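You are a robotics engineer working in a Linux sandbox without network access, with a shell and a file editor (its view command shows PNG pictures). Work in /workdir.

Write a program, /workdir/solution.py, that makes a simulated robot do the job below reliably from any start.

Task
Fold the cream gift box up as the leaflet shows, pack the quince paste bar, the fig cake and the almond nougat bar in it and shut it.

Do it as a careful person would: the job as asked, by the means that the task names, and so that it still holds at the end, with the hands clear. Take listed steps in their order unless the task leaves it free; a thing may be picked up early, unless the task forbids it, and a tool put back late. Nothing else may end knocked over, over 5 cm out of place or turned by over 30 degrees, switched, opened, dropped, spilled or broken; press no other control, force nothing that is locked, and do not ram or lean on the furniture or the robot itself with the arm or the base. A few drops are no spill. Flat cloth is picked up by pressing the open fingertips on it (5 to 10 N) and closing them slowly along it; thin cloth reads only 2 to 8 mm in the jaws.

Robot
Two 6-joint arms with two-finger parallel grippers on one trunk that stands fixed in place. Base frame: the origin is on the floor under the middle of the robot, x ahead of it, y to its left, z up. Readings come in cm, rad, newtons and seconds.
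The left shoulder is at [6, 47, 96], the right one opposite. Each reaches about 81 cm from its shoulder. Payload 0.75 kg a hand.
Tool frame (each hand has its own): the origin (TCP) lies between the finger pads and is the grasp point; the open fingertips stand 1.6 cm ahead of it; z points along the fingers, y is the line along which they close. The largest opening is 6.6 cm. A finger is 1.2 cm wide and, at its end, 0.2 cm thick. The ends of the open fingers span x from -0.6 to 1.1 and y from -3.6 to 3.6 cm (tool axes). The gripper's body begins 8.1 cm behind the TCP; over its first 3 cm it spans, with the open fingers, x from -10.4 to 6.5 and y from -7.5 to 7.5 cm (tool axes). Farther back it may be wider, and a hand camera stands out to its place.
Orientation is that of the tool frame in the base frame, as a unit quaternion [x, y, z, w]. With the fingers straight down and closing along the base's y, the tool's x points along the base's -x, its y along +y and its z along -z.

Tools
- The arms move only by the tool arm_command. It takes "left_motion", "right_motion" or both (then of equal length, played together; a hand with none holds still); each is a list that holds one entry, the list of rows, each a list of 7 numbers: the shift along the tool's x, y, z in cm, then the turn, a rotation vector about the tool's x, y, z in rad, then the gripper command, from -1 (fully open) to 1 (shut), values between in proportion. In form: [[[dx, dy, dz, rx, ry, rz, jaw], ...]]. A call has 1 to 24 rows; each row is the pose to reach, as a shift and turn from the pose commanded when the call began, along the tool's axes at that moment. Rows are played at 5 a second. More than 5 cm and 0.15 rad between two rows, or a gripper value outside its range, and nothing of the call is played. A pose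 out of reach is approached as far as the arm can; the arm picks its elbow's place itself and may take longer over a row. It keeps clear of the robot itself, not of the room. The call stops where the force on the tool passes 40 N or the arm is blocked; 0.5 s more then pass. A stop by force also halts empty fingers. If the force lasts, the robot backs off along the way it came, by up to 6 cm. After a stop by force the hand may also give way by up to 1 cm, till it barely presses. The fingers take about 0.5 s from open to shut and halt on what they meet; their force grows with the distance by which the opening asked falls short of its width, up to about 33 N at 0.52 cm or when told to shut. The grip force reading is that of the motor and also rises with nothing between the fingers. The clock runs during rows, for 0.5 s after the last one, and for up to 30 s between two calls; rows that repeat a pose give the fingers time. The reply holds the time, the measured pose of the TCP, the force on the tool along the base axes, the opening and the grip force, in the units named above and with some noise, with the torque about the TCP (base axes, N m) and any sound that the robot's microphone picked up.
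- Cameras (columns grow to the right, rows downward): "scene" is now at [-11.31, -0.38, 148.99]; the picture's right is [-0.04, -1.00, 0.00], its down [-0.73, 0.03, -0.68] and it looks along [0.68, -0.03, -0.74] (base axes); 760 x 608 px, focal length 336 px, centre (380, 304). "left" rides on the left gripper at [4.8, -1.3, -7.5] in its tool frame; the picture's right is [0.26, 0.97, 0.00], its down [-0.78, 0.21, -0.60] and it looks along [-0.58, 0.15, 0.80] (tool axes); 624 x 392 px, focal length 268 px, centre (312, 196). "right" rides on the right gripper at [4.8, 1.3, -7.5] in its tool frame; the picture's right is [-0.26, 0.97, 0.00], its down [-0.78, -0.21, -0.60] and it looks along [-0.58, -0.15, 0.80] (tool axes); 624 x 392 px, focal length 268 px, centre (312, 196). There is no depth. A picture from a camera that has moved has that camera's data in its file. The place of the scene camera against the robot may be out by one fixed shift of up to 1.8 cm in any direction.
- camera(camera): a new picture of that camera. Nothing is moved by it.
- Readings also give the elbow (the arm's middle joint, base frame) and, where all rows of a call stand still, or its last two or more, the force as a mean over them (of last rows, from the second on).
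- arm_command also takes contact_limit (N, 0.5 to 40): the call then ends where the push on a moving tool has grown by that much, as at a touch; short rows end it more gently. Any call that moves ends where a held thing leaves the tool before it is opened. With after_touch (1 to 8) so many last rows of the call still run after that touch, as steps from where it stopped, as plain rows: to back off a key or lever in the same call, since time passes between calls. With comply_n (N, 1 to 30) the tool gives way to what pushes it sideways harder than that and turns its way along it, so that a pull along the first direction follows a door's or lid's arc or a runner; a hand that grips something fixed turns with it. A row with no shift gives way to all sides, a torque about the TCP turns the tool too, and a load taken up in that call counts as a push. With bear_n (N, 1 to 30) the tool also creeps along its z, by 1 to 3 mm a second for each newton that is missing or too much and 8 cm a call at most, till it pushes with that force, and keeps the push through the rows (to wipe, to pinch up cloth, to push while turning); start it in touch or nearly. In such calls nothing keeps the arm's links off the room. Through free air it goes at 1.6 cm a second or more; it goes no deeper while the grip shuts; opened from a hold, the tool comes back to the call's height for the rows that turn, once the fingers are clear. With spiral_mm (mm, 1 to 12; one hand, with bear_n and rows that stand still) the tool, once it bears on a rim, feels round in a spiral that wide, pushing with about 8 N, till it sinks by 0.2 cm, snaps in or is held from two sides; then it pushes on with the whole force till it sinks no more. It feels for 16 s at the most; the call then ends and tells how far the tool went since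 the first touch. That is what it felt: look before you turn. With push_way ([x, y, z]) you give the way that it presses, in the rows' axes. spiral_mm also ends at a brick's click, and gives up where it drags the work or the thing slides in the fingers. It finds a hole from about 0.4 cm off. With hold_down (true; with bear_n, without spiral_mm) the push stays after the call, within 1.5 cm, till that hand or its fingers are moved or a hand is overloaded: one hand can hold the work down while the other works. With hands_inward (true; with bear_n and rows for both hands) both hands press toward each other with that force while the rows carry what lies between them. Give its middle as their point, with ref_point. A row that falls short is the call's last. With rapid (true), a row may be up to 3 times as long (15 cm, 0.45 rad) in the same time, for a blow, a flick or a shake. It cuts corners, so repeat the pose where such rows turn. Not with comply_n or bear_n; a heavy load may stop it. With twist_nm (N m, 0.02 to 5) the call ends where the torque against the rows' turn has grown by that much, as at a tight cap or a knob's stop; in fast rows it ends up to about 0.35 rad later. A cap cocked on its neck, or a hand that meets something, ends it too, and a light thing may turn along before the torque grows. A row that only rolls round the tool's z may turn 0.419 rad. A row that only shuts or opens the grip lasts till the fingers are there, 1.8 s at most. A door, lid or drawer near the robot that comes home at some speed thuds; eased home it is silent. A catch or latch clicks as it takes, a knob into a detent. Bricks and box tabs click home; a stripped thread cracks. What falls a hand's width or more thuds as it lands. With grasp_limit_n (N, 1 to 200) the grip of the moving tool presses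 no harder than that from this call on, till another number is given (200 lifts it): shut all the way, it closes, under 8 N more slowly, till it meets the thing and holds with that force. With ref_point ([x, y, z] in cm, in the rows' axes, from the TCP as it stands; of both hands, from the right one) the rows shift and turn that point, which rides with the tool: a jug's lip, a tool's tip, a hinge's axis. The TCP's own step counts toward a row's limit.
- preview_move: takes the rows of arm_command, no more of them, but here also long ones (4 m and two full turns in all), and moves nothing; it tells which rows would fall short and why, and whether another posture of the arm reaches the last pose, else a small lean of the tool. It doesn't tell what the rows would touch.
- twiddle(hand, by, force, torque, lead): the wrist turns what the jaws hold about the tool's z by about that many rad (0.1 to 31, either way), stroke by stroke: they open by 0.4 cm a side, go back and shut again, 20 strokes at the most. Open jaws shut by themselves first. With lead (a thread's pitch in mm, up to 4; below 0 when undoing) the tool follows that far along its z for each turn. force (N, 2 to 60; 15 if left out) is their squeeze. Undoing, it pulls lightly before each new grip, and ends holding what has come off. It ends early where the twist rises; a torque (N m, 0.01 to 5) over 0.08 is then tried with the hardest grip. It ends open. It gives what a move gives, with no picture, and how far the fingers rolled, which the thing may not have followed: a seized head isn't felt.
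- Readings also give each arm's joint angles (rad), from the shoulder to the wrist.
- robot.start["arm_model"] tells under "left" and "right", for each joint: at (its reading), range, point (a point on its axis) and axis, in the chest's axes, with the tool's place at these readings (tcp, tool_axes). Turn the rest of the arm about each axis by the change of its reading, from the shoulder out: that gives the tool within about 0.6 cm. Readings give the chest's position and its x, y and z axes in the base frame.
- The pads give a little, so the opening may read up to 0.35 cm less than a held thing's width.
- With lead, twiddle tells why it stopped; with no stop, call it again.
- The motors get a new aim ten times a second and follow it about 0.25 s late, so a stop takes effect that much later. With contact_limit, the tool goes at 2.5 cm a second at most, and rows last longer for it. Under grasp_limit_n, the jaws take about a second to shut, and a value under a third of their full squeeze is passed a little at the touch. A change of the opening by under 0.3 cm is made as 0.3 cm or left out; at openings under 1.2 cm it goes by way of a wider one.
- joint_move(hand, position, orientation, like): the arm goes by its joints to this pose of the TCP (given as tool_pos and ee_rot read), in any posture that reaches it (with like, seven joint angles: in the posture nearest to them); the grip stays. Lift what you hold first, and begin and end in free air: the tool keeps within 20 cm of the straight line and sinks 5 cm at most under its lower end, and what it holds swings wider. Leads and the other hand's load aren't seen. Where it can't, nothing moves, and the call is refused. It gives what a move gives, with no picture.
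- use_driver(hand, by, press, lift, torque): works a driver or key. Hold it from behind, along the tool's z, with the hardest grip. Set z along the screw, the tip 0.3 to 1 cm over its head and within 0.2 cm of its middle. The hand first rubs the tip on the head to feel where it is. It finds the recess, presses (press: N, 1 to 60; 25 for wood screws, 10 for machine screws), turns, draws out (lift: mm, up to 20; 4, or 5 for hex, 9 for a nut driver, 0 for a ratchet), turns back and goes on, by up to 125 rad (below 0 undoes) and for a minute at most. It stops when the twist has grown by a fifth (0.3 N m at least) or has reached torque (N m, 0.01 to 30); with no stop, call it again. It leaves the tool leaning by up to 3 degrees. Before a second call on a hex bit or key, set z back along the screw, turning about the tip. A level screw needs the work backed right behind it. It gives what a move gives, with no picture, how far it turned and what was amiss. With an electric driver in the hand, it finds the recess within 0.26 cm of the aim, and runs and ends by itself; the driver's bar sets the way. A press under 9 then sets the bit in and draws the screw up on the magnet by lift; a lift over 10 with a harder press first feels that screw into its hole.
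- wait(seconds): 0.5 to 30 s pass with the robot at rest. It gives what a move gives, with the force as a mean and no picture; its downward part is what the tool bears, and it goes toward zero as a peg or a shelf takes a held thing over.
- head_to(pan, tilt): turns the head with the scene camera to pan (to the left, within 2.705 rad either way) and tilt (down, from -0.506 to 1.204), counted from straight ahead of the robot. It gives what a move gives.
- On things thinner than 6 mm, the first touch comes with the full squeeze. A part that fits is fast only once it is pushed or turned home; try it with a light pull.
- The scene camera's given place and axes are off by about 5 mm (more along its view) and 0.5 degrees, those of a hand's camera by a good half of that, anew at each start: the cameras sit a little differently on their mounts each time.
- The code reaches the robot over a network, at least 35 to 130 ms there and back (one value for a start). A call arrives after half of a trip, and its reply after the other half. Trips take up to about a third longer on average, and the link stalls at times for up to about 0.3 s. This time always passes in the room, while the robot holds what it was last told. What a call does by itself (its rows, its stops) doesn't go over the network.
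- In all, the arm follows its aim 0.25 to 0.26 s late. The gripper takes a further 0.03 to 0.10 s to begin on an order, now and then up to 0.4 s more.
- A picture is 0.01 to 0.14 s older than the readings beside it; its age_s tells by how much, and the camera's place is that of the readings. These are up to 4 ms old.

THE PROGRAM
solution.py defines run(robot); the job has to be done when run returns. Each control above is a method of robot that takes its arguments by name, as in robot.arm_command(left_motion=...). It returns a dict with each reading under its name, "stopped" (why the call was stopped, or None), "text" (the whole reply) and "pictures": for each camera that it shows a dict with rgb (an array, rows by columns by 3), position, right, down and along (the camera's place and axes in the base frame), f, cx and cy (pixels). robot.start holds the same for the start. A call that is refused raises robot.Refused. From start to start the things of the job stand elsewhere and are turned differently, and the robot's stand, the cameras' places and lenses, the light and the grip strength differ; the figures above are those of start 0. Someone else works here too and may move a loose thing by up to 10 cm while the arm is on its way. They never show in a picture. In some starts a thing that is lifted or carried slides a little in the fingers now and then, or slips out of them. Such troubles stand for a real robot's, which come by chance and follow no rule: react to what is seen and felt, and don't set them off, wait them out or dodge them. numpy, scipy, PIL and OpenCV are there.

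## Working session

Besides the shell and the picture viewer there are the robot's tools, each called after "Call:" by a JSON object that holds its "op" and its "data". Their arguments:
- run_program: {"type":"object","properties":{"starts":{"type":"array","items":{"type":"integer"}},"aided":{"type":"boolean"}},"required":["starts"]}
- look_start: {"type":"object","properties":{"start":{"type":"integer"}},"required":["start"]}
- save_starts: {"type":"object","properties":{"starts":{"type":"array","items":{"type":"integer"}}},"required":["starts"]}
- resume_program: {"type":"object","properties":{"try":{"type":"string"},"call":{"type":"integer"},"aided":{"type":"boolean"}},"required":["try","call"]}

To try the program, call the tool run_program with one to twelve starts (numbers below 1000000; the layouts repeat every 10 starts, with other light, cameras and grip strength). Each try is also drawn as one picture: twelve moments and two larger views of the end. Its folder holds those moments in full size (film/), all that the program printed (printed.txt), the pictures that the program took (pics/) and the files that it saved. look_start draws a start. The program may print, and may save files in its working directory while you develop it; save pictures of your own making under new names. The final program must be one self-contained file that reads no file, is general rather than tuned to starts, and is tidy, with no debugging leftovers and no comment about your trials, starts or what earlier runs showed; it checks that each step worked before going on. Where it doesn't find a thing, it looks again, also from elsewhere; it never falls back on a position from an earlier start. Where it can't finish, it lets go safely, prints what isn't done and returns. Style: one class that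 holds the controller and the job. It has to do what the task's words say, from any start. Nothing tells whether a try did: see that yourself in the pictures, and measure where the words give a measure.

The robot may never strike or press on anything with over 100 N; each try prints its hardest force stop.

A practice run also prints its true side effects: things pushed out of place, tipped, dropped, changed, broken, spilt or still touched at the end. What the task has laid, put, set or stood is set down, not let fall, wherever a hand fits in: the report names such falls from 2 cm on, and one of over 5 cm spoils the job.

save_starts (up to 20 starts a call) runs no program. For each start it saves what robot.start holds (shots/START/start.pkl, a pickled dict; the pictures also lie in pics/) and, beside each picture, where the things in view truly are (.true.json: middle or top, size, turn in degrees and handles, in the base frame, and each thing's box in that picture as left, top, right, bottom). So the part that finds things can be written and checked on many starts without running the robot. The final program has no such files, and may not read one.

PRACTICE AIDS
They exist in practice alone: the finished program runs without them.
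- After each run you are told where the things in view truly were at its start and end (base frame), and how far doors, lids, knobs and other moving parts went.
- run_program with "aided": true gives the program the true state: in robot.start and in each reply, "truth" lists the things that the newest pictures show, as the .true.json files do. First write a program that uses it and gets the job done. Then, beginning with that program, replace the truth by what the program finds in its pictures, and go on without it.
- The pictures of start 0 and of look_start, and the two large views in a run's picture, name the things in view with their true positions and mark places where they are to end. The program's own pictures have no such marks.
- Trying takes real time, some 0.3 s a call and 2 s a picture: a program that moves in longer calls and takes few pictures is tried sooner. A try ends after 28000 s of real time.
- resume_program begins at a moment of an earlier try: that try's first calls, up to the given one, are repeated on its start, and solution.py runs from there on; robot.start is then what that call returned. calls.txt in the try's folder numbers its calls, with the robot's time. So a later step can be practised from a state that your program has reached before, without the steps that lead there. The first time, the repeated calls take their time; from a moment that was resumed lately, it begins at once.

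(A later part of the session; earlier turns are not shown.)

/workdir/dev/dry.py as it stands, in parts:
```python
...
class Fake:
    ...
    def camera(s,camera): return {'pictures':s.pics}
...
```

View /workdir/runs/085_start49/film.png

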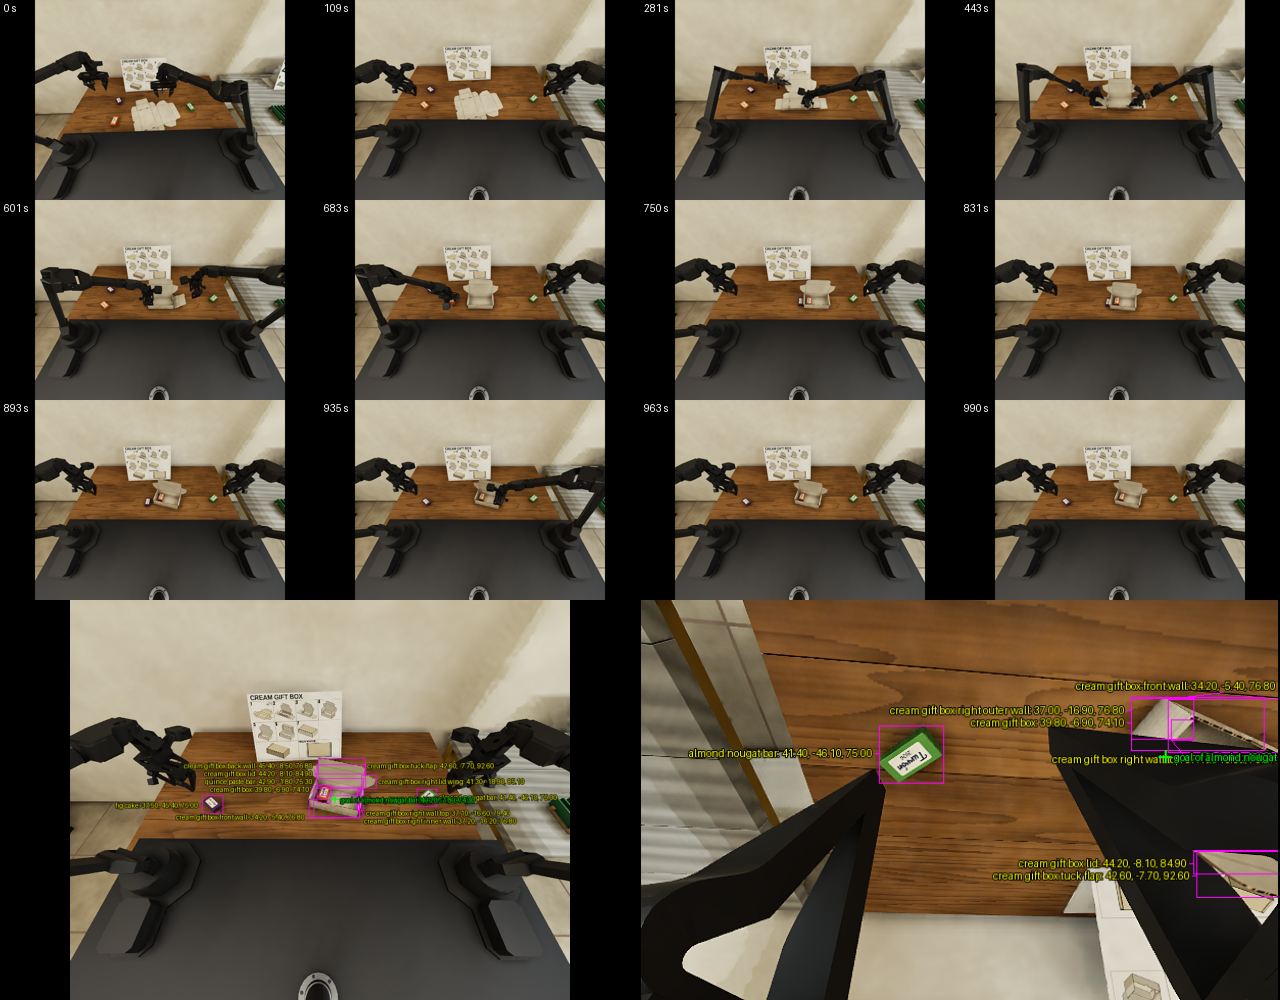

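```bash
cd /workdir && cat dev/z.py; ls runs/085_start49/pics | tail -70 | tr '\n' ' '; sed -n 372,396p runs/085_start49/calls.txt; cat dev/mk.py; cat dev/full.py; cat src/z_dev.py
```

```text
# zoom of pictures by call number: z.py run call... 
import sys,cv2,glob,numpy as np
d=glob.glob('/workdir/runs/'+sys.argv[1]+'*')[0]; ims=[]
calls=[int(l.split()[0]) for l in open(d+'/calls.txt') if l.split()[-1:]==['camera']]
pics=sorted([f for f in glob.glob(d+'/pics/*.png') if not f.split('/')[-1].startswith('000')],key=lambda f:int(f.split('/')[-1].split('_')[0]))
calls=calls[len(calls)-len(pics):]
for n in sys.argv[2:]:
    k=int(np.argmin([abs(c-int(n)) for c in calls])); f=pics[k]; im=cv2.imread(f)
    im=cv2.resize(im[175:345,245:515],(540,340),interpolation=cv2.INTER_CUBIC) if 'scene' in f else cv2.resize(im,(540,340),interpolation=cv2.INTER_AREA)
    cv2.putText(im,f'#{calls[k]} '+f.split('/')[-1],(3,14),0,0.5,(0,0,255)); ims.append(im)
while len(ims)%3 and len(ims)>3: ims.append(ims[0]*0)
cv2.imwrite('/workdir/v/b.png',np.vstack([np.hstack(ims[i:i+3]) for i in range(0,len(ims),3)]))
454_scene.json 454_scene.png 455_scene.json 455_scene.png 459_right.json 459_right.png 463_scene.json 463_scene.png 468_right.json 468_right.png 474_scene.json 474_scene.png 483_scene.json 483_scene.png 488_left.json 488_left.png 494_scene.json 494_scene.png 496_scene.json 496_scene.png 497_left.json 497_left.png 498_right.json 498_right.png 500_scene.json 500_scene.png 501_left.json 501_left.png 505_left.json 505_left.png 510_scene.json 510_scene.png 512_scene.json 512_scene.png 513_left.json 513_left.png 522_scene.json 522_scene.png 524_scene.json 524_scene.png 525_left.json 525_left.png 529_left.json 529_left.png 533_scene.json 533_scene.png 537_left.json 537_left.png 541_scene.json 541_scene.png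 550_scene.json 550_scene.png 554_left.json 554_left.png 564_scene.json 564_scene.png 568_scene.json 568_scene.png 572_scene.json 572_scene.png 576_scene.json 576_scene.png 580_scene.json 580_scene.png 584_scene.json 584_scene.png 588_scene.json 588_scene.png 592_scene.json 592_scene.png 372 656.7 s arm_command
373 658.2 s arm_command
374 660.8 s arm_command
375 662.6 s arm_command
376 662.7 s camera
377 662.9 s camera
378 663.0 s camera
379 667.3 s arm_command
380 667.4 s camera
381 667.7 s camera
382 668.6 s preview_move
383 673.1 s arm_command
384 674.3 s arm_command
385 674.4 s camera
386 676.3 s arm_command
387 678.5 s arm_command
388 682.6 s arm_command
389 682.7 s camera
390 685.8 s arm_command
391 687.6 s arm_command
392 689.0 s arm_command
393 690.9 s arm_command
394 692.5 s arm_command
395 693.5 s arm_command
396 695.7 s arm_command
# usage: mk.py script.py [run state]
import sys,glob,base64,pickle
parts=sorted(glob.glob('/workdir/src/[a-z]_*.py')); st=''
if len(sys.argv)>2:
    d=glob.glob('/workdir/runs/'+sys.argv[2]+'*')[0]; raw=open(f'{d}/state_{sys.argv[3]}.pkl','rb').read(); st=base64.b64encode(raw).decode(); print(d.split('/')[-1],'call',pickle.loads(raw)[0])
src=''.join(open(p).read() for p in parts)+f'\nSTATE={st!r}\n'+open(sys.argv[1]).read()
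compile(src,'solution.py','exec'); open('/workdir/solution.py','w').write(src)
def script(b):
    b.do_job(); b.note('END','lid','tuck','left wing','right wing')


import os, pickle, base64, time, traceback
np.set_printoptions(precision=2,suppress=True,linewidth=200)
def short(n): return n.replace('right ','R').replace('left ','L').replace('front ear','fe').replace('back ear','be')
class Counter:
    def __init__(s,r,n): s.r=r; s.n=n; s.start=r.start; s.Refused=r.Refused; s.T={}; s.seen=[]; s.fresh=set(); s.f=open('log.txt','w'); s.note(r.start)
    def note(s,r):
        if r.get('truth') and r.get('pictures'):
            s.seen=[]
            for t in r['truth']:
                n=t['name'].replace('cream gift box ','').replace('cream gift box','box').replace(' wall','').replace('lid wing','wing').replace(' flap',''); s.T[n]=t; s.seen.append(n); s.fresh.add(n)
    def __getattr__(s,k):
        def f(**kw):
            s.n+=1; r=getattr(s.r,k)(**kw)
            if k=='preview_move': return r
            if k!='camera': s.fresh=set()
            s.note(r)
            extra=[l for l in r.get('text','').split('\n') if l.strip() and not l.startswith(('stops so','t:','left_','right_','chest','head','left joints','right joints','truth'))]
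            if k!='camera' and (extra or r.get('stopped')): print(f'   #{s.n} TEXT',str(extra)[:300],file=s.f); s.f.flush()
            return r
        return f
class Dev(BoxPacker):
    def log(s,*a): print(f"#{s.robot.n} {s.reading['t']:.0f}s",*a,file=s.robot.f); s.robot.f.flush()
    def mark(s,name):
        name=name.replace('the ','').replace(' ','_')
        while os.path.exists(f'state_{name}.pkl') and not getattr(s,'dry',0): name+='+'
        st={k:v for k,v in s.__dict__.items() if k not in('robot','reading','dry','VERB','note') and not callable(v)}
        pickle.dump((s.robot.n,st),open(f'state_{name}.pkl','wb')); s.log('MARK',name)
    def truth(s,tag='',cam='scene',take=True):
        if take: s.take(cam)
        T=s.robot.T
        if 'box' in T:
            b=T['box']; s.log('TRUE',tag,b['centre'],b['yaw'],b['tilt'],{n:round(T[n]['now']) for n in s.robot.seen if 'now' in T[n] and abs(T[n]['now'])>1.5})
    def note(s,tag,*names,cams=('scene',)):
        for c in cams: s.robot.camera(camera=c)
        T=s.robot.T
        def derive():
            b=T.get('box',{})
            for w,sg in (('front',-1),('back',1)):
                if w in s.robot.fresh or not b or b['centre']==0: continue
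                es=[]
                for h in HANDS:
                    n=f'{h} {w} ear'
                    if n in s.robot.fresh:
                        v=sg*(rz(-b['yaw'])@(np.array(T[n]['centre'])-b['centre']))[1]-5.75; bb=2.75*sind(T[n]['now'])
                        es.append(np.degrees(np.arccos(np.clip(v/np.hypot(2.68,bb),-1,1))-np.arctan2(bb,2.68)))
                if es: T[w]={'now':np.mean(es)+0.0,'derived':1}; s.robot.fresh.add(w)
        for c in HANDS:
            if any(n not in s.robot.fresh for n in names): derive()
            if any(n not in s.robot.fresh for n in names): s.robot.camera(camera=c)
        derive(); b=T.get('box',{})
        s.log('  ',tag,' '.join(short(n)+':'+(('~' if 'derived' in T[n] else '')+str(round(T[n]['now'])) if n in s.robot.fresh else '?') for n in names),'box',b.get('centre'),b.get('yaw'),*(['tilt',b['tilt']] if b.get('tilt') else []),'F',np.int32(rz(-s.yaw)@s.reading['left_contact_force']),np.int32(rz(-s.yaw)@s.reading['right_contact_force']))
    def keep(s,views,names):
        if getattr(s,'dry',0): return
        st={k:s.__dict__[k] for k in('origin','yaw','folds','offset','mount_error','far','table')}
        pickle.dump(([{k:(np.uint8(v.clip(0,255)) if k in('red','green','blue','card','wood') else v) for k,v in w.items() if k!='slopes'} for w in views],names,st,{n:s.robot.T[n] for n in s.robot.fresh}),open(f'insp_{s.robot.n}.pkl','wb'))
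    def inspect(s,*names): r=super().inspect(*names); s.report('INSPECT',names+('front','back')); return r
    def achieve(s,goal,step,check,*a):
        done=s.__dict__.setdefault('done',[])
        if goal in done: return
        def chk():
            ok=check()
            if ok: done.append(goal)
            s.mark(goal+('' if ok else ' failed')); return ok
        super().achieve(goal,step,chk,*a)
    def report(s,tag,free):
        T=s.robot.T; b=T.get('box')
        if b and b['centre']!=0: s.log('  ',tag,'at',s.origin[:2].round(1),'err',s.origin[:2]-b['centre'][:2],round(s.yaw-b['yaw'],1),' '.join(f"{short(k)}:{s.folds.get(k,0):.0f}/{round(T[k]['now']) if k in s.robot.fresh else '?'}" for k in s.folds if k in free or k in s.robot.fresh and abs(T[k]['now']-s.folds[k])>7))
    VERB=False; DATA=[]
    def play(s,paths,**k):
        ok=super().play(paths,**k)
        for h in paths: s.DATA.append((h,s.aim[h].copy(),s.joints(h),s.reading[h+'_contact_force'],s.reading.get(h+'_torque'),s.push[h]))
        return ok
    def work(s,h,*a,**k):
        super().work(h,*a,**k)
        if s.VERB:
            t,R=s.where(h); g,G=forward(h,s.goal[h]); B=rz(-s.yaw)
            s.log('      w goal',B@(g-s.origin),'err',B@(t-g),'rot',np.round(B@np.degrees(to_rotvec(R@G.T)),1),'push',np.round(B@s.push[h]),'F',np.round(B@s.reading[h+'_contact_force']),'holder err',B@(s.where(OTHER[h])[0]-forward(OTHER[h],s.goal[OTHER[h]])[0]),np.round(B@s.reading[OTHER[h]+'_contact_force']))
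    def see_packet(s,name,view,*a):
        p=super().see_packet(name,view,*a); t=s.robot.T.get(name)
        if p is None: s.log('   see',name[:3],view['camera'],'None',t and t['centre'])
        elif t and a: s.log('   see',name[:3],view['camera'],'err',p[:2]-t['centre'][:2],round(wrap(p[2]-t['yaw'],180),1))
        return p
    def pick(s,hand,name,*a):
        ok=super().pick(hand,name,*a); s.log('pick',name[:3],ok,'width',s.width(hand),'grip',s.reading.get(hand+'_grip_force')); return ok
    def in_place(s):
        ok=super().in_place()
        if not ok: s.truth('MOVED bare %.2f'%s.bare,take=False)
        elif s.bare>0.06: s.log('   confirm bare %.2f'%s.bare)
        return ok
    def look_into_box(s):
        r=super().look_into_box(); s.log('   in box',{k[:3]:round(v,1) for k,v in r.items()}); return r
    def carry(s,hand,name,place,way,*a):
        ok=super().carry(hand,name,place,way,*a); s.robot.camera(camera='scene'); t=s.robot.T.get(name,{}); s.log('carry',name[:3],ok,place,'->',way[-1][0][:2],'tilt %.0f slant %.0f lift %.1f'%(*np.degrees(np.arcsin(way[0][1][2,[1,0]])),(way[1][0]-way[0][0])[2]),'true',t.get('centre'),t.get('yaw'),t.get('tilt')); return ok
    def tipbox(s,h): return rz(-s.yaw)@(s.where(h)[0]-s.origin)
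    def calibrate(s):
        t=time.process_time(); fit=super().calibrate()
        s.log('CAL n',{c:sum(x['camera']==c for x in s.sightings) for c in s.mount_error},'chi %.2f max %.1f'%(np.sqrt(np.mean(fit.fun[30:]**2)),abs(fit.fun).max()),'box',s.origin,round(s.yaw,1),'cpu %.1f'%(time.process_time()-t))
        s.truth('cal',take=False)
    def drag(s,points,middle,turn):
        s.log('DRAG from',s.origin[:2],round(s.yaw),'turn %.0f'%turn,'to',middle[:2],{h:p[:2].tolist() for h,p in points.items()},'far',s.far); super().drag(points,middle,turn)
def run(robot):
    n,st=pickle.loads(base64.b64decode(STATE)) if STATE else (0,{})
    b=Dev(Counter(robot,n)); b.__dict__.update(st); b.VERB=False
    b.__dict__.setdefault('latched',set())
    import builtins; globals()['print']=lambda *a,**k: builtins.print(*a,**k) if k else b.log('PRINT',*a)
    try: script(b)
    except Exception: b.log('FAILED',traceback.format_exc()[-700:])
```

```bash
cd /workdir && cat src/d_pack.py src/f_job.py; cat dev/final.py; cat dev/logs.sh
```

```text
    # ----------------------------------------------------------------------------------- packets

    def see_packet(self, name, view, near=(42.0, 0.0), span=58.0):
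        """The packet's x, y and yaw, or None."""
        pose, top = self.camera_pose(view), self.origin[2] + PACKET[2]
        score, place = match_packet(view, pose, name, np.array([*near[:2], top]), span, 0.5, range(0, 180, 15), self.far)
        if score > 0.8:
            score, place = match_packet(view, pose, name, np.array([*place[:2], top]), 1.0, 0.1,
                                        place[2] + np.arange(-15, 16, 1.5), self.far)
        return place if score > 1.0 else None

    def find_packets(self, names):
        """Finds these packets on the table with the scene camera; for one that is hidden, the hands go and look as well."""
        found = {}
        for spot in (None, (27, -42), (38, -22), (48, -36), (24, -26)):
            if spot:
                self.fly({hand: (*self.room_pose(hand, (*spot, 25), -165, 80), OPEN) for hand in HANDS})
            for camera in ("scene", *HANDS) if spot else ("scene",):
                view = self.take(camera)
                places = {name: self.see_packet(name, view) for name in names if name not in found}
                found.update({name: place for name, place in places.items() if place is not None})
                if len(found) == len(names):
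                    return found
        raise RuntimeError(" and ".join(f"the {name}" for name in names if name not in found) + " cannot be found")

    def look_into_box(self):
        """The u of each packet whose wrapper shows in the opening of the box."""
        self.park()
        view = self.take("scene")
        self.locate(view)
        u, v = np.mgrid[-9:9:0.2, -5:5:0.2]
        seen = colours(view, self.box_camera(view), np.dstack([u, v, 0 * u + 5.3]))
        return {name: u[mask].mean() for name in WRAPPERS if (mask := has_hue(name, *seen)).mean() > 0.012}

    def clear_of_leaflet(self, tip, axes):
        x, y, _ = (tip + (HAND_CORNERS - TIP) @ axes.T).T
        return not ((x > self.far - 1.5) & (abs(y) < 30)).any()

    def can_take(self, hand, way):
        """Whether the arm can come down to the first of these (tip, axes), pass through them all and rise from the last."""
        try:
            q = np.array([[inverse(hand, tip + [dx, 0, z], axes) for tip, axes in way] for dx, z in ((-0.4, 0), (-0.4, 10), (0.6, 10))])
        except RuntimeError:
            return False
        return (abs(np.diff(q, axis=1)).max() < 1.0 and abs(q[..., 5]).max() < 2.8 and q[..., 1].max() < 1.12
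                and q[..., 4].min() > 0.25 and all(self.clear_of_leaflet(*pose) for pose in way)
                and self.can_follow(hand, [q[1, 0], *q[0], q[1, -1]]))

    def plan_carry(self, hand, place, target, holds, onward=()):
        """Waypoints from the packet's place to the target, with the first of these holds that the arm can keep.

        The arm must also be able to go on from over the target to the points in onward.
        """
        least = wrap(target[2] - place[2], 180)
        for hold, turn in itertools.product(holds, (least, least - np.copysign(180, least))):
            start, end = (np.array([*point[:2], self.origin[2] + grasp_height(hold)]) for point in (place, target))
            way = [(start + part * (end - start) + 2.5 * UP, rz(target[2] - (1 - part) * turn) @ hold)
                   for part in np.linspace(0, 1, 6)]
            way = [(start, way[0][1]), *way, (end, way[-1][1])]
            if self.can_take(hand, way[:-1] + [(point, way[-1][1]) for point in onward or [end]]):
                return way
        return None

    def rake(self, hand, name, place):
        """Draws a packet that no grip can reach some way toward the middle of the hand's room, with both fingertips behind it."""
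        wanted = np.degrees(np.arctan2(np.copysign(36, place[1]) - place[1], 42 - place[0]))
        quarter = round((wanted - place[2]) / 90)
        heading = place[2] + 90 * quarter
        forth = rz(heading) @ [1, 0, 0]
        behind = np.array([*place[:2], self.origin[2] + 1.0]) - PACKET[quarter % 2] / 2 * forth
        for elevation, roll in itertools.product((70, 60, 50, 85, 100, 115, 130), (0, 180)):
            axes = lean(heading, elevation, roll)
            first, last = behind - 2.8 * forth, behind + 5.0 * forth
            if self.can_take(hand, [(first, axes), (last, axes)]):
                self.fly({hand: (first + 9.5 * UP, axes, 3.0)})
                self.touch(hand, (first + 2 * UP,), step=2.0, settle=True)
                self.touch(hand, (first,), (last,), (last - 1.5 * forth,), step=0.8)
                self.move(hand, (last - 1.5 * forth + 9.5 * UP,), step=2.0)
                return
        raise RuntimeError(f"the {name} is out of reach")

    def pick(self, hand, name, place, axes):
        """Looks at the packet from close by and takes it gently by its long sides; False if it is not there."""
        def over(height):
            return np.array([*place[:2], self.origin[2] + height])

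        self.fly({hand: (over(10.5), axes, OPEN)})
        for _ in range(4):
            self.move(hand, (over(5), axes, OPEN), step=2.0, settle=True)
            seen = self.see_packet(name, self.take(hand), place, 7.0)
            if seen is None or abs(wrap(seen[2] - place[2], 180)) > 12:
                break
            axes, shift, place = rz(wrap(seen[2] - place[2], 180)) @ axes, np.hypot(*(seen - place)[:2]), seen
            if shift < 1.2:
                if (self.move(hand, (over(3), axes), (over(grasp_height(axes)),), step=1.0, settle=True)
                        and self.move(hand, (None, None, 0.0), hold=7, grasp_limit_n=3.5)
                        and abs(self.width(hand) - PACKET[1]) < 0.7):
                    return True
                break
        self.move(hand, (None, None, OPEN), (forward(hand, self.goal[hand])[0] + 9 * UP,), grasp_limit_n=200)
        return False

    def carry(self, hand, name, place, way, over_box=()):
        """Takes a packet from its place along the way, and on over the box if that is still there, and sets it down.

        Returns False if it did not get there.
        """
        if not self.pick(hand, name, place, way[0][1]):
            return False
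        lifted = forward(hand, self.goal[hand])[0] + way[1][0] - way[0][0]
        held = self.move(hand, (lifted,), *way[2:-1], step=2.0, settle=True) and self.width(hand) > PACKET[1] - 0.6
        if held and over_box and self.in_place():
            way = over_box
            held = self.move(hand, *way[:-1], step=2.0, settle=True) and self.width(hand) > PACKET[1] - 0.6
        held = (held and self.move(hand, (np.minimum(way[-2][0], way[-1][0] + 1.5 * UP),), step=1.0, settle=True)
                and self.move(hand, way[-1], step=0.5, hold=1))
        self.move(hand, (None, None, max(self.width(hand), PACKET[1]) + 0.6), hold=2)
        self.move(hand, (forward(hand, self.goal[hand])[0] + 9 * UP,), step=2.0)
        self.move(hand, (None, None, OPEN), grasp_limit_n=200)
        return held

    def lay_aside(self, name, places, failures):
        """Carries a packet to a free spot at the side; after failures it tries other holds."""
        holds = [rz(flip) @ rx(tilt) @ ry(slant) @ FINGERS_DOWN
                 for tilt in (0, 7, -7) for slant in (0, 15, -15, 30, -30) for flip in (0, 180)]
        place = places[name]
        hand = "left" if place[1] > 0 else "right"
        spots = [np.array([x, *np.copysign((46, 50), place[1])]) for x in range(34, 57)]
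        spot = min(spots, key=lambda spot: abs(spot[0] - place[0]) + 100 * sum(
            max(0, 11 - np.hypot(*(spot - places[other])[:2])) for other in places if other != name))
        way = self.plan_carry(hand, place, spot, holds[2 * failures:] + holds[:2 * failures])
        try:
            if way and failures % 3 < 2:
                return self.carry(hand, name, place, way)
            self.rake(hand, name, place)
        except RuntimeError as trouble:
            print(f"laying the {name} aside: {trouble}")
            self.back_off()
        return failures % 3 < 2 and not way

    def clear_room(self, names):
        """Lays these packets out of the way of the hands and of the blank, turned so that they can be carried into the box."""
        failures = dict.fromkeys(names, 0)
        for _ in range(12):
            places = self.find_packets(names)
            astray = [name for name, (x, y, yaw) in places.items()
                      if not (42 < abs(y) < 52 and 31 < x < 59 and abs(wrap(yaw - np.copysign(50, y), 180)) < 20)]
            if not astray:
                return places
            failures[astray[0]] += not self.lay_aside(astray[0], places, failures[astray[0]])
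            self.park()
        raise RuntimeError("the packets could not be laid out of the way")

    def pack(self):
        """Lays the packets side by side in the box."""
        for _ in range(9):
            packed = self.look_into_box()
            if len(packed) == len(WRAPPERS):
                return
            places = self.clear_room([name for name in WRAPPERS if name not in packed])
            name = max(places, key=lambda name: places[name][1])
            hand = "left" if places[name][1] > 0 else "right"
            slot = max(SLOTS, key=lambda u: min([3.0] + [abs(u - other) for other in packed.values()]))
            hold = rz(-90) @ lean(-90, 75, 180)
            beside, inside = (self.at([u, v, grasp_height(hold)]) for u, v in ((HANDS[hand] * 23.0, 0.0), (slot, 0.35)))
            onward = [beside + 6.9 * UP, inside + 6.9 * UP, inside + CARD * UP]
            way = self.plan_carry(hand, places[name], np.array([*beside[:2], self.yaw + 90]), [hold], onward)
            if not way:
                raise RuntimeError(f"the {name} cannot be carried into the box")
            self.carry(hand, name, places[name], way, [(point,) for point in onward])
            self.withdraw(hand, (16, -3, 2))
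        raise RuntimeError("the packets could not all be packed")

    # --------------------------------------------------------------------------------------- job

    def back_off(self):
        """Lets go and draws the hands back along their fingers, then upward; one that holds the box down goes last."""
        for hand in sorted(HANDS, key=lambda hand: -self.push[hand][2]):
            self.resync(hand)
            tip, axes = self.where(hand)
            jaw = min(self.width(hand) + 2.5, OPEN)
            for back in (8, 5, 2, 0):
                try:
                    self.move(hand, (tip, axes, jaw), (tip,), (tip - back * axes[:, 2],), (tip - back * axes[:, 2] + back * UP,),
                              step=1.5, grasp_limit_n=200)
                    break
                except RuntimeError:
                    continue

    def recentre(self, slack):
        """Brings the box back to its place if it has been pushed more than this far from there."""
        origin, yaw = self.work_place()
        if np.linalg.norm(self.origin - origin) > slack or abs(wrap(self.yaw - yaw)) > 3 * slack:
            if self.folds.get("front", 0) > 22:
                self.release_front("right", self.pinch_front("right"))
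                self.inspect("front")
            else:
                self.park()
                self.place_blank()

    def achieve(self, goal, step, check, slack=2.2):
        """Does a step, with the box within slack of its place, and repeats it until the check finds that it has worked."""
        for _ in range(4):
            try:
                if self.ready:
                    self.recentre(slack)
                step()
            except RuntimeError as trouble:
                print(f"{goal}: {trouble}")
                self.back_off()
            if check():
                return
        raise RuntimeError(f"{goal} did not work")

    def stands(self, least, *names):
        """A check that these creases stay folded at least so far."""
        return lambda: self.inspect(*names) > least

    def steps(self):
        """The job in the leaflet's order: each goal, the step that reaches it and its check."""
        return [
            ("laying out the work", self.prepare, lambda: self.ready),
            ("raising the front wall", self.raise_front, self.stands(22, "front")),
            ("folding the front wall", self.fold_front, self.stands(54, "front"), 7.0),
            ("raising the back wall", self.raise_back, self.stands(32, "back")),
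            ("folding the back wall", self.fold_back, self.stands(62, "back")),
            *[(f"folding the {hand} ears", partial(self.fold_ears, hand),
               self.stands(55, f"{hand} front ear", f"{hand} back ear"), 1.5) for hand in HANDS],
            *[(f"raising the {hand} side", partial(self.raise_side, hand), self.stands(28, f"{hand} outer")) for hand in HANDS],
            *[(f"latching the {hand} side", partial(self.close_side, hand), partial(self.side_latched, hand)) for hand in HANDS],
            ("packing", self.pack, lambda: len(self.look_into_box()) == len(WRAPPERS)),
            ("shutting the lid", self.shut, self.is_shut),
        ]

    def do_job(self):
        left = self.steps()
        try:
            while left:
                self.achieve(*left[0])
                del left[0]
            print("The box is folded, packed and shut.")
        except (RuntimeError, ValueError, cv2.error, self.robot.Refused) as trouble:
            print(f"Giving up, since {trouble}. Not done: {', '.join(goal for goal, *_ in left)}.")
            self.back_off()
        with suppress(RuntimeError):
            self.park()
# builds the final solution.py from src/ without the development hooks
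import glob,re,ast
src=''.join(open(p).read() for p in sorted(glob.glob('/workdir/src/[a-y]_*.py')))
out=[]
for l in src.split('\n'):
    if re.match(r'\s*self\.(note|mark|keep|report)\(',l) or re.match(r'\s*self\.bare =',l): continue
    if re.match(r'\s*names = \[f"\{hand\} \{part\}"',l): continue
    out.append(l)
s='\n'.join(out).rstrip()+'\n\n\ndef run(robot):\n    BoxPacker(robot).do_job()\n'
s=s.replace('"""\n\n        def ','"""\n        def ')
compile(s,'solution.py','exec'); open('/workdir/solution.py','w').write(s)
# usage: logs.sh [prefix] [grep pattern]
p=${1:-$(ls /workdir/runs | tail -1 | cut -c1-3)}; [ "$p" = "-" ] && p=$(ls /workdir/runs | tail -1 | cut -c1-3)
for d in /workdir/runs/${p}_*; do echo "== $(basename $d)"; grep -E "${2:-.}" $d/log.txt | cut -c1-260; done
```

```bash
cd /workdir && python3 dev/z.py 085_start49 389 399 404 408 418 423 427 447 475 486 514 528
```

```text
(no output)
```

View /workdir/v/b.png

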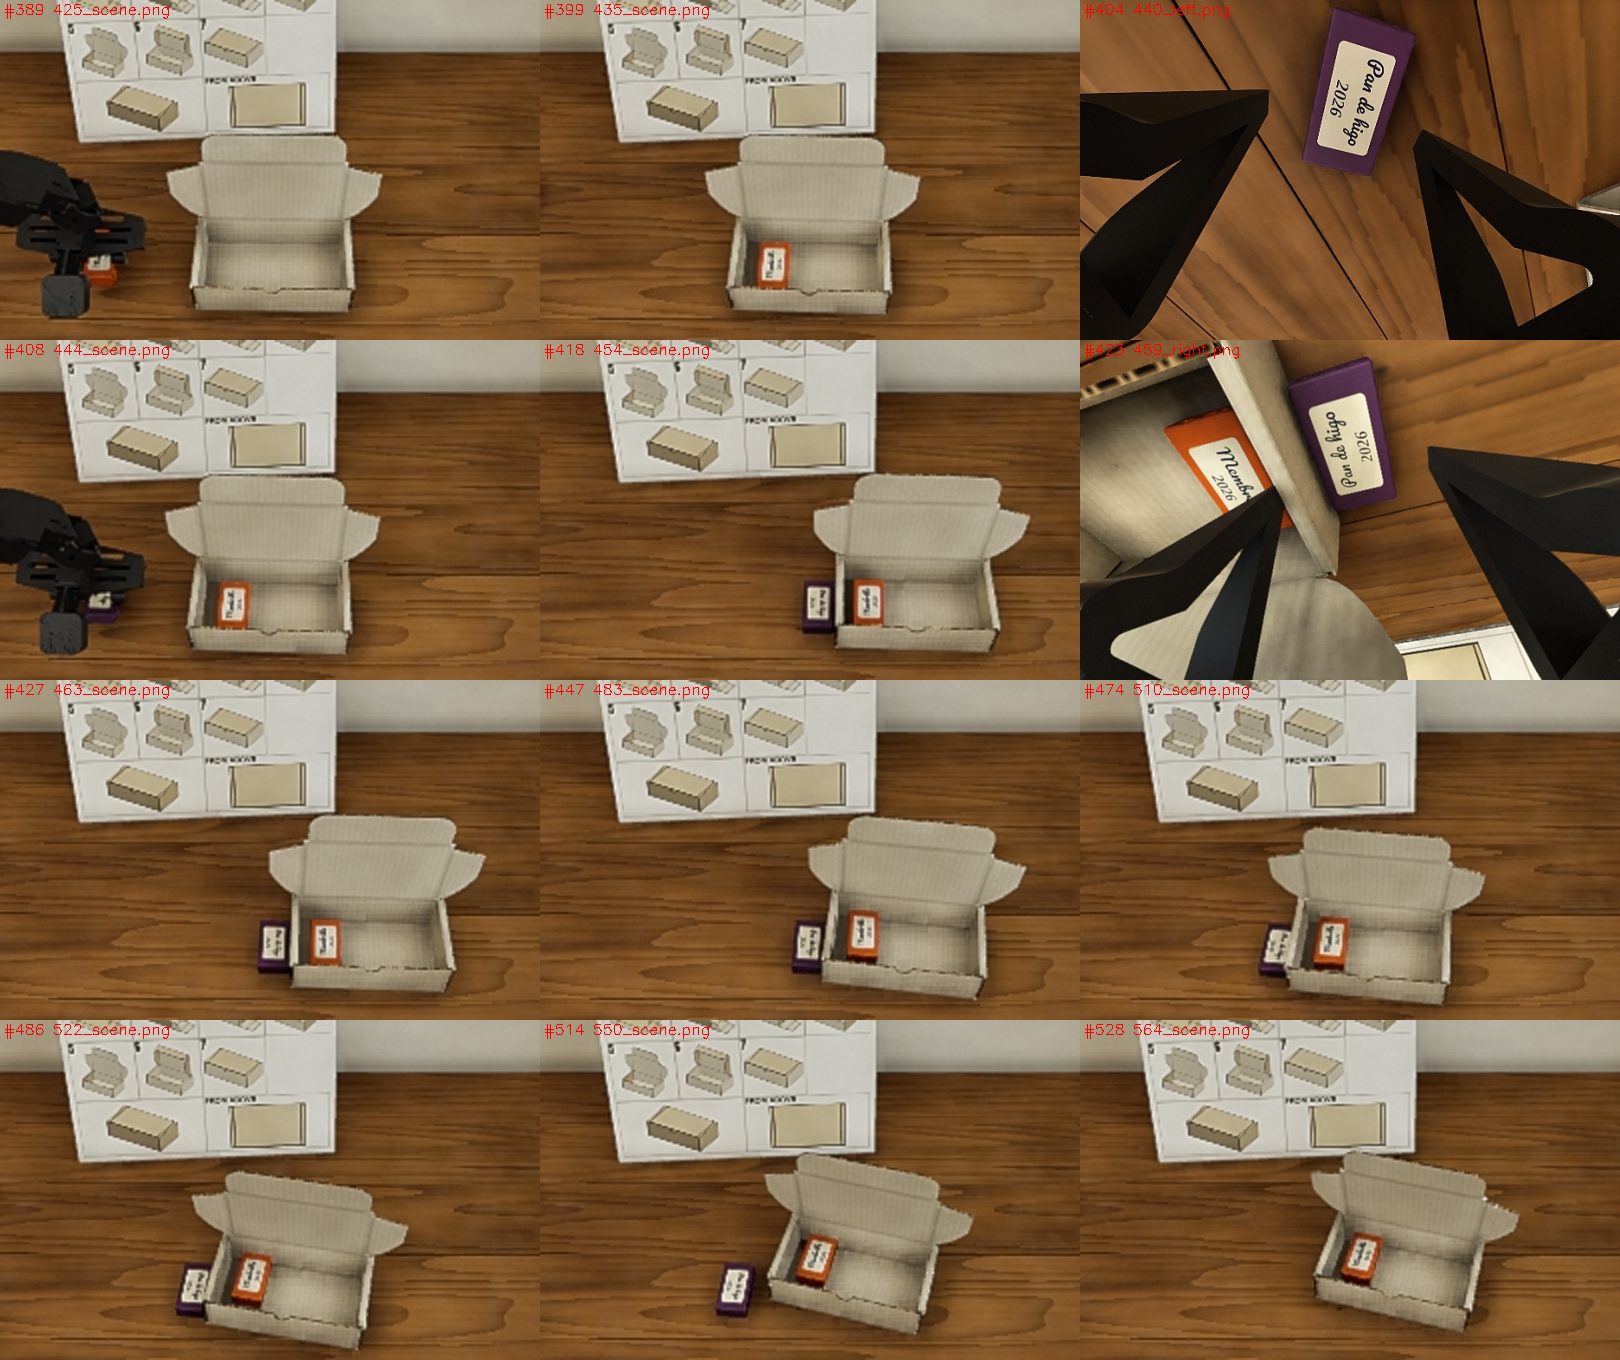

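```bash
cd /workdir && cat > solution.py <<'EOF'
def run(robot):
    print({k: robot.start[k] for k in ('left_tool_pos','left_ee_rot','left_gripper_width','left_grip_force')})
    for c in ('left','scene'):
        r = robot.camera(camera=c)
        for t in r.get('truth', []):
            if 'box ' not in t['name']: print(c, t)
EOF
```

```text
(no output)
```

Call:
{"op": "resume_program", "data": {"try": "085_start49", "call": 408, "aided": true}}

```text
start 49: the program ran to its end; ended at 718 s after 2 calls; force stops 0; side effects: gift fig is still touched; picture: runs/086_start49/film.png
truly, at the start (base frame, cm): cream gift box middle [32.5, 8.6, 74.1], turned -163.0 degrees; quince paste bar middle [30.5, 33.7, 75.0], turned -9.0 degrees; cream gift box inside top [32.6, 8.2, 74.3], turned -163.0 degrees; fig cake middle [51.5, 35.0, 75.0], turned -149.0 degrees; almond nougat bar middle [42.2, -29.0, 75.0], turned 20.0 degrees; cream gift box lid middle [37.5, -7.3, 74.1], turned to -0.0 degrees (shut 90.0, open 0.0); cream gift box back wall middle [35.0, 0.6, 74.1], turned to -0.0 degrees (shut 90.0, open 0.0); cream gift box right lid wing middle [26.9, -10.7, 74.1], turned to 0.0 degrees (shut 90.0, open 0.0); cream gift box tuck flap middle [39.8, -14.8, 74.1], turned to -0.0 degrees (shut 90.0, open 0.0); cream gift box right back ear middle [23.0, -3.0, 74.1], turned to 0.0 degrees (shut 90.0, open 0.0); cream gift box left lid wing middle [48.1, -4.1, 74.1], turned to 0.0 degrees (shut 90.0, open 0.0); cream gift box left back ear middle [46.9, 4.5, 74.1], turned to 0.0 degrees (shut 90.0, open 0.0); cream gift box right outer wall middle [20.1, 4.7, 74.1], turned to -0.0 degrees (shut 90.0, open 0.0); cream gift box left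 outer wall middle [44.9, 12.5, 74.1], turned to -0.0 degrees (shut 90.0, open 0.0); cream gift box front wall middle [30.0, 16.6, 74.1], turned to 0.0 degrees (shut 90.0, open 0.0); cream gift box left wall top middle [47.7, 13.4, 74.1], turned to 0.0 degrees (shut 90.0, open 0.0)
truly, at the end (base frame, cm): cream gift box middle [37.3, -0.1, 74.1], turned -92.0 degrees; quince paste bar middle [37.7, 5.0, 75.3], turned -2.0 degrees; cream gift box inside top [37.7, -0.1, 74.3], turned -92.0 degrees; fig cake middle [38.5, 22.6, 77.2], turned 178.0 degrees; almond nougat bar middle [41.4, -46.1, 75.0], turned -50.0 degrees; cream gift box left outer wall middle [37.6, 10.2, 76.8], turned to 89.5 degrees (shut 90.0, open 0.0); cream gift box left wall top middle [37.6, 9.9, 79.4], turned to 92.8 degrees (shut 90.0, open 0.0); cream gift box left inner wall middle [37.6, 9.5, 76.8], turned to 86.4 degrees (shut 90.0, open 0.0); cream gift box left lid wing middle [43.4, 10.8, 85.2], turned to -2.3 degrees (shut 90.0, open 0.0); cream gift box front wall middle [31.6, 0.1, 76.8], turned to 90.6 degrees (shut 90.0, open 0.0); cream gift box back wall middle [43.1, -0.3, 76.8], turned to 89.4 degrees (shut 90.0, open 0.0); cream gift box lid middle [43.0, -0.3, 85.0], turned to 1.4 degrees (shut 90.0, open 0.0); cream gift box tuck flap middle [42.9, -0.3, 92.9], turned to 0.0 degrees (shut 90.0, open 0.0); cream gift box right inner wall middle [37.0, -9.8, 76.8], turned to 86.2 degrees (shut 90.0, open 0.0); cream gift box right wall top middle [37.0, -10.1, 79.4], turned to 93.0 degrees (shut 90.0, open 0.0); cream gift box right outer wall middle [37.0, -10.5, 76.8], turned to 89.5 degrees (shut 90.0, open 0.0)
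truly, parts that move: cream gift box lid turns from 90 (shut) to 0 (open) degrees: -0 at the start, -0 to 15.2 on the way, 1.4 at the end; cream gift box back wall turns from 90 (shut) to 0 (open) degrees: -0 at the start, -0 to 92.3 on the way, 89.4 at the end; cream gift box right lid wing turns from 90 (shut) to 0 (open) degrees: 0 at the start, -1.5 to 0.1 on the way, -1.5 at the end; cream gift box tuck flap turns from 90 (shut) to 0 (open) degrees: -0 at the start, -0.1 to -0 on the way, 0 at the end; cream gift box right back ear turns from 90 (shut) to 0 (open) degrees: 0 at the start, -57.7 to 154 on the way, 89.5 at the end; cream gift box left lid wing turns from 90 (shut) to 0 (open) degrees: 0 at the start, -2.3 to 37.3 on the way, -2.3 at the end; cream gift box left back ear turns from 90 (shut) to 0 (open) degrees: 0 at the start, -57.7 to 158.4 on the way, 89.5 at the end; cream gift box right outer wall turns from 90 (shut) to 0 (open) degrees: -0 at the start, -0.1 to 90.5 on the way, 89.5 at the end
{'left_tool_pos': [37.32, 22.42, 78.72], 'left_ee_rot': [0.991, -0.013, 0.135, 0.012], 'left_gripper_width': 4.14, 'left_grip_force': 2.6}
left {'name': 'cream gift box', 'centre': [37.3, -0.1, 74.1], 'size': [20.6, 11.5, 0.3], 'yaw': -92.0, 'tilt': 0, 'foot_top_z': [74.0, 74.3]}
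left {'name': 'quince paste bar', 'centre': [37.7, 5.0, 75.3], 'size': [7.8, 4.2, 2.1], 'yaw': -2.0, 'tilt': 0, 'foot_top_z': [74.3, 76.4]}
left {'name': 'fig cake', 'centre': [38.5, 22.6, 77.2], 'size': [7.8, 4.2, 2.1], 'yaw': 178.0, 'tilt': 1, 'foot_top_z': [76.1, 78.3]}
left {'name': 'almond nougat bar', 'centre': [41.4, -46.1, 75.0], 'size': [7.8, 4.2, 2.1], 'yaw': -50.0, 'tilt': 0, 'foot_top_z': [74.0, 76.1]}
scene {'name': 'cream gift box', 'centre': [37.3, -0.1, 74.1], 'size': [20.6, 11.5, 0.3], 'yaw': -92.0, 'tilt': 0, 'foot_top_z': [74.0, 74.3]}
scene {'name': 'quince paste bar', 'centre': [37.7, 5.0, 75.3], 'size': [7.8, 4.2, 2.1], 'yaw': -2.0, 'tilt': 0, 'foot_top_z': [74.3, 76.4]}
scene {'name': 'fig cake', 'centre': [38.5, 22.6, 77.2], 'size': [7.8, 4.2, 2.1], 'yaw': 178.0, 'tilt': 1, 'foot_top_z': [76.1, 78.3]}
scene {'name': 'almond nougat bar', 'centre': [41.4, -46.1, 75.0], 'size': [7.8, 4.2, 2.1], 'yaw': -50.0, 'tilt': 0, 'foot_top_z': [74.0, 76.1]}
```

Call:
{"op": "resume_program", "data": {"try": "085_start49", "call": 409, "aided": true}}

```text
start 49: the program ran to its end; ended at 722 s after 2 calls; force stops 0; side effects: gift fig is still touched; picture: runs/087_start49/film.png
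truly, at the start (base frame, cm): cream gift box middle [32.5, 8.6, 74.1], turned -163.0 degrees; quince paste bar middle [30.5, 33.7, 75.0], turned -9.0 degrees; cream gift box inside top [32.6, 8.2, 74.3], turned -163.0 degrees; fig cake middle [51.5, 35.0, 75.0], turned -149.0 degrees; almond nougat bar middle [42.2, -29.0, 75.0], turned 20.0 degrees; cream gift box lid middle [37.5, -7.3, 74.1], turned to -0.0 degrees (shut 90.0, open 0.0); cream gift box back wall middle [35.0, 0.6, 74.1], turned to -0.0 degrees (shut 90.0, open 0.0); cream gift box right lid wing middle [26.9, -10.7, 74.1], turned to 0.0 degrees (shut 90.0, open 0.0); cream gift box tuck flap middle [39.8, -14.8, 74.1], turned to -0.0 degrees (shut 90.0, open 0.0); cream gift box right back ear middle [23.0, -3.0, 74.1], turned to 0.0 degrees (shut 90.0, open 0.0); cream gift box left lid wing middle [48.1, -4.1, 74.1], turned to 0.0 degrees (shut 90.0, open 0.0); cream gift box left back ear middle [46.9, 4.5, 74.1], turned to 0.0 degrees (shut 90.0, open 0.0); cream gift box right outer wall middle [20.1, 4.7, 74.1], turned to -0.0 degrees (shut 90.0, open 0.0); cream gift box left outer wall middle [44.9, 12.5, 74.1], turned to -0.0 degrees (shut 90.0, open 0.0); cream gift box front wall middle [30.0, 16.6, 74.1], turned to 0.0 degrees (shut 90.0, open 0.0); cream gift box left wall top middle [47.7, 13.4, 74.1], turned to 0.0 degrees (shut 90.0, open 0.0)
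truly, at the end (base frame, cm): cream gift box middle [37.3, -0.1, 74.1], turned -92.0 degrees; quince paste bar middle [37.7, 5.0, 75.3], turned -2.0 degrees; fig cake middle [37.5, 0.0, 80.9], turned 178.0 degrees; almond nougat bar middle [41.4, -46.1, 75.0], turned -50.0 degrees; cream gift box lid middle [43.0, -0.3, 85.0], turned to 1.4 degrees (shut 90.0, open 0.0); cream gift box front wall middle [31.6, 0.1, 76.8], turned to 90.6 degrees (shut 90.0, open 0.0); cream gift box back wall middle [43.1, -0.3, 76.8], turned to 89.4 degrees (shut 90.0, open 0.0); cream gift box left wall top middle [37.6, 9.9, 79.4], turned to 92.8 degrees (shut 90.0, open 0.0); cream gift box right wall top middle [37.0, -10.1, 79.4], turned to 93.0 degrees (shut 90.0, open 0.0); cream gift box left inner wall middle [37.6, 9.5, 76.8], turned to 86.4 degrees (shut 90.0, open 0.0); cream gift box right inner wall middle [37.0, -9.8, 76.8], turned to 86.2 degrees (shut 90.0, open 0.0); cream gift box left outer wall middle [37.6, 10.2, 76.8], turned to 89.5 degrees (shut 90.0, open 0.0); cream gift box right outer wall middle [37.0, -10.5, 76.8], turned to 89.5 degrees (shut 90.0, open 0.0); cream gift box right back ear middle [40.2, -10.2, 76.7], turned to 89.5 degrees (shut 90.0, open 0.0); cream gift box tuck flap middle [42.9, -0.3, 92.9], turned to 0.0 degrees (shut 90.0, open 0.0); cream gift box right lid wing middle [42.7, -11.4, 85.2], turned to -1.5 degrees (shut 90.0, open 0.0)
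truly, parts that move: cream gift box lid turns from 90 (shut) to 0 (open) degrees: -0 at the start, -0 to 1.4 on the way, 1.4 at the end; cream gift box back wall turns from 90 (shut) to 0 (open) degrees: -0 at the start, -0 to 89.4 on the way, 89.4 at the end; cream gift box right lid wing turns from 90 (shut) to 0 (open) degrees: 0 at the start, -1.5 to 0 on the way, -1.5 at the end; cream gift box tuck flap turns from 90 (shut) to 0 (open) degrees: -0 at the start, -0 to -0 on the way, 0 at the end; cream gift box right back ear turns from 90 (shut) to 0 (open) degrees: 0 at the start, 0 to 89.5 on the way, 89.5 at the end; cream gift box left lid wing turns from 90 (shut) to 0 (open) degrees: 0 at the start, -2.3 to 0 on the way, -2.3 at the end; cream gift box left back ear turns from 90 (shut) to 0 (open) degrees: 0 at the start, 0 to 0 on the way, 0 at the end; cream gift box right outer wall turns from 90 (shut) to 0 (open) degrees: -0 at the start, -0 to 89.5 on the way, 89.5 at the end
{'left_tool_pos': [36.26, -0.29, 82.42], 'left_ee_rot': [0.992, -0.017, 0.124, 0.005], 'left_gripper_width': 4.14, 'left_grip_force': 2.6}
left {'name': 'cream gift box', 'centre': [37.3, -0.1, 74.1], 'size': [20.6, 11.5, 0.3], 'yaw': -92.0, 'tilt': 0, 'foot_top_z': [74.0, 74.3]}
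left {'name': 'quince paste bar', 'centre': [37.7, 5.0, 75.3], 'size': [7.8, 4.2, 2.1], 'yaw': -2.0, 'tilt': 0, 'foot_top_z': [74.3, 76.4]}
left {'name': 'fig cake', 'centre': [37.5, 0.0, 80.9], 'size': [7.8, 4.2, 2.1], 'yaw': 178.0, 'tilt': 2, 'foot_top_z': [79.7, 82.0]}
left {'name': 'almond nougat bar', 'centre': [41.4, -46.1, 75.0], 'size': [7.8, 4.2, 2.1], 'yaw': -50.0, 'tilt': 0, 'foot_top_z': [74.0, 76.1]}
scene {'name': 'cream gift box', 'centre': [37.3, -0.1, 74.1], 'size': [20.6, 11.5, 0.3], 'yaw': -92.0, 'tilt': 0, 'foot_top_z': [74.0, 74.3]}
scene {'name': 'quince paste bar', 'centre': [37.7, 5.0, 75.3], 'size': [7.8, 4.2, 2.1], 'yaw': -2.0, 'tilt': 0, 'foot_top_z': [74.3, 76.4]}
scene {'name': 'fig cake', 'centre': [37.5, 0.0, 80.9], 'size': [7.8, 4.2, 2.1], 'yaw': 178.0, 'tilt': 2, 'foot_top_z': [79.7, 82.0]}
scene {'name': 'almond nougat bar', 'centre': [41.4, -46.1, 75.0], 'size': [7.8, 4.2, 2.1], 'yaw': -50.0, 'tilt': 0, 'foot_top_z': [74.0, 76.1]}
```

Call:
{"op": "resume_program", "data": {"try": "085_start49", "call": 411, "aided": true}}

```text
start 49: the program ran to its end; ended at 725 s after 2 calls; force stops 0; side effects: gift is still touched; gift fig is still touched; picture: runs/088_start49/film.png
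truly, at the start (base frame, cm): cream gift box middle [32.5, 8.6, 74.1], turned -163.0 degrees; quince paste bar middle [30.5, 33.7, 75.0], turned -9.0 degrees; cream gift box inside top [32.6, 8.2, 74.3], turned -163.0 degrees; fig cake middle [51.5, 35.0, 75.0], turned -149.0 degrees; almond nougat bar middle [42.2, -29.0, 75.0], turned 20.0 degrees; cream gift box lid middle [37.5, -7.3, 74.1], turned to -0.0 degrees (shut 90.0, open 0.0); cream gift box back wall middle [35.0, 0.6, 74.1], turned to -0.0 degrees (shut 90.0, open 0.0); cream gift box right lid wing middle [26.9, -10.7, 74.1], turned to 0.0 degrees (shut 90.0, open 0.0); cream gift box tuck flap middle [39.8, -14.8, 74.1], turned to -0.0 degrees (shut 90.0, open 0.0); cream gift box right back ear middle [23.0, -3.0, 74.1], turned to 0.0 degrees (shut 90.0, open 0.0); cream gift box left lid wing middle [48.1, -4.1, 74.1], turned to 0.0 degrees (shut 90.0, open 0.0); cream gift box left back ear middle [46.9, 4.5, 74.1], turned to 0.0 degrees (shut 90.0, open 0.0); cream gift box right outer wall middle [20.1, 4.7, 74.1], turned to -0.0 degrees (shut 90.0, open 0.0); cream gift box left outer wall middle [44.9, 12.5, 74.1], turned to -0.0 degrees (shut 90.0, open 0.0); cream gift box front wall middle [30.0, 16.6, 74.1], turned to 0.0 degrees (shut 90.0, open 0.0); cream gift box left wall top middle [47.7, 13.4, 74.1], turned to 0.0 degrees (shut 90.0, open 0.0)
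truly, at the end (base frame, cm): cream gift box middle [37.3, -0.1, 74.1], turned -92.0 degrees; quince paste bar middle [37.7, 5.1, 75.3], turned -2.0 degrees; cream gift box inside top [37.7, -0.1, 74.3], turned -92.0 degrees; fig cake middle [37.1, -0.1, 75.4], turned 177.0 degrees; almond nougat bar middle [41.4, -46.1, 75.0], turned -50.0 degrees; cream gift box front wall middle [31.6, 0.1, 76.8], turned to 90.6 degrees (shut 90.0, open 0.0); cream gift box back wall middle [43.1, -0.3, 76.8], turned to 89.4 degrees (shut 90.0, open 0.0); cream gift box right inner wall middle [37.0, -9.7, 76.8], turned to 86.2 degrees (shut 90.0, open 0.0); cream gift box left inner wall middle [37.6, 9.5, 76.8], turned to 86.4 degrees (shut 90.0, open 0.0); cream gift box right front ear middle [33.8, -10.0, 76.6], turned to 89.5 degrees (shut 90.0, open 0.0); cream gift box right outer wall middle [37.0, -10.4, 76.8], turned to 89.5 degrees (shut 90.0, open 0.0); cream gift box right wall top middle [37.0, -10.1, 79.4], turned to 93.0 degrees (shut 90.0, open 0.0); cream gift box left wall top middle [37.6, 9.9, 79.4], turned to 92.8 degrees (shut 90.0, open 0.0); cream gift box lid middle [43.0, -0.3, 85.0], turned to 1.5 degrees (shut 90.0, open 0.0); cream gift box right lid wing middle [42.7, -11.4, 85.2], turned to -1.5 degrees (shut 90.0, open 0.0); cream gift box left lid wing middle [43.4, 10.8, 85.2], turned to -2.3 degrees (shut 90.0, open 0.0)
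truly, parts that move: cream gift box lid turns from 90 (shut) to 0 (open) degrees: -0 at the start, -0 to 1.5 on the way, 1.5 at the end; cream gift box back wall turns from 90 (shut) to 0 (open) degrees: -0 at the start, -0 to 89.4 on the way, 89.4 at the end; cream gift box right lid wing turns from 90 (shut) to 0 (open) degrees: 0 at the start, -1.5 to 0 on the way, -1.5 at the end; cream gift box tuck flap turns from 90 (shut) to 0 (open) degrees: -0 at the start, -0 to -0 on the way, 0 at the end; cream gift box right back ear turns from 90 (shut) to 0 (open) degrees: 0 at the start, 0 to 0 on the way, 0 at the end; cream gift box left lid wing turns from 90 (shut) to 0 (open) degrees: 0 at the start, -2.3 to 0 on the way, -2.3 at the end; cream gift box left back ear turns from 90 (shut) to 0 (open) degrees: 0 at the start, 0 to 0 on the way, 0 at the end; cream gift box right outer wall turns from 90 (shut) to 0 (open) degrees: -0 at the start, -0 to 89.5 on the way, 89.5 at the end
{'left_tool_pos': [35.75, -0.44, 76.03], 'left_ee_rot': [0.992, -0.023, 0.123, 0.009], 'left_gripper_width': 4.12, 'left_grip_force': 2.1}
left {'name': 'cream gift box', 'centre': [37.3, -0.1, 74.1], 'size': [20.6, 11.5, 0.3], 'yaw': -92.0, 'tilt': 0, 'foot_top_z': [74.0, 74.3]}
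left {'name': 'quince paste bar', 'centre': [37.7, 5.1, 75.3], 'size': [7.8, 4.2, 2.1], 'yaw': -2.0, 'tilt': 0, 'foot_top_z': [74.3, 76.4]}
left {'name': 'fig cake', 'centre': [37.1, -0.1, 75.4], 'size': [7.8, 4.2, 2.1], 'yaw': 177.0, 'tilt': 0, 'foot_top_z': [74.3, 76.4]}
left {'name': 'almond nougat bar', 'centre': [41.4, -46.1, 75.0], 'size': [7.8, 4.2, 2.1], 'yaw': -50.0, 'tilt': 0, 'foot_top_z': [74.0, 76.1]}
scene {'name': 'cream gift box', 'centre': [37.3, -0.1, 74.1], 'size': [20.6, 11.5, 0.3], 'yaw': -92.0, 'tilt': 0, 'foot_top_z': [74.0, 74.3]}
scene {'name': 'quince paste bar', 'centre': [37.7, 5.1, 75.3], 'size': [7.8, 4.2, 2.1], 'yaw': -2.0, 'tilt': 0, 'foot_top_z': [74.3, 76.4]}
scene {'name': 'fig cake', 'centre': [37.1, -0.1, 75.4], 'size': [7.8, 4.2, 2.1], 'yaw': 177.0, 'tilt': 0, 'foot_top_z': [74.3, 76.4]}
scene {'name': 'almond nougat bar', 'centre': [41.4, -46.1, 75.0], 'size': [7.8, 4.2, 2.1], 'yaw': -50.0, 'tilt': 0, 'foot_top_z': [74.0, 76.1]}
```

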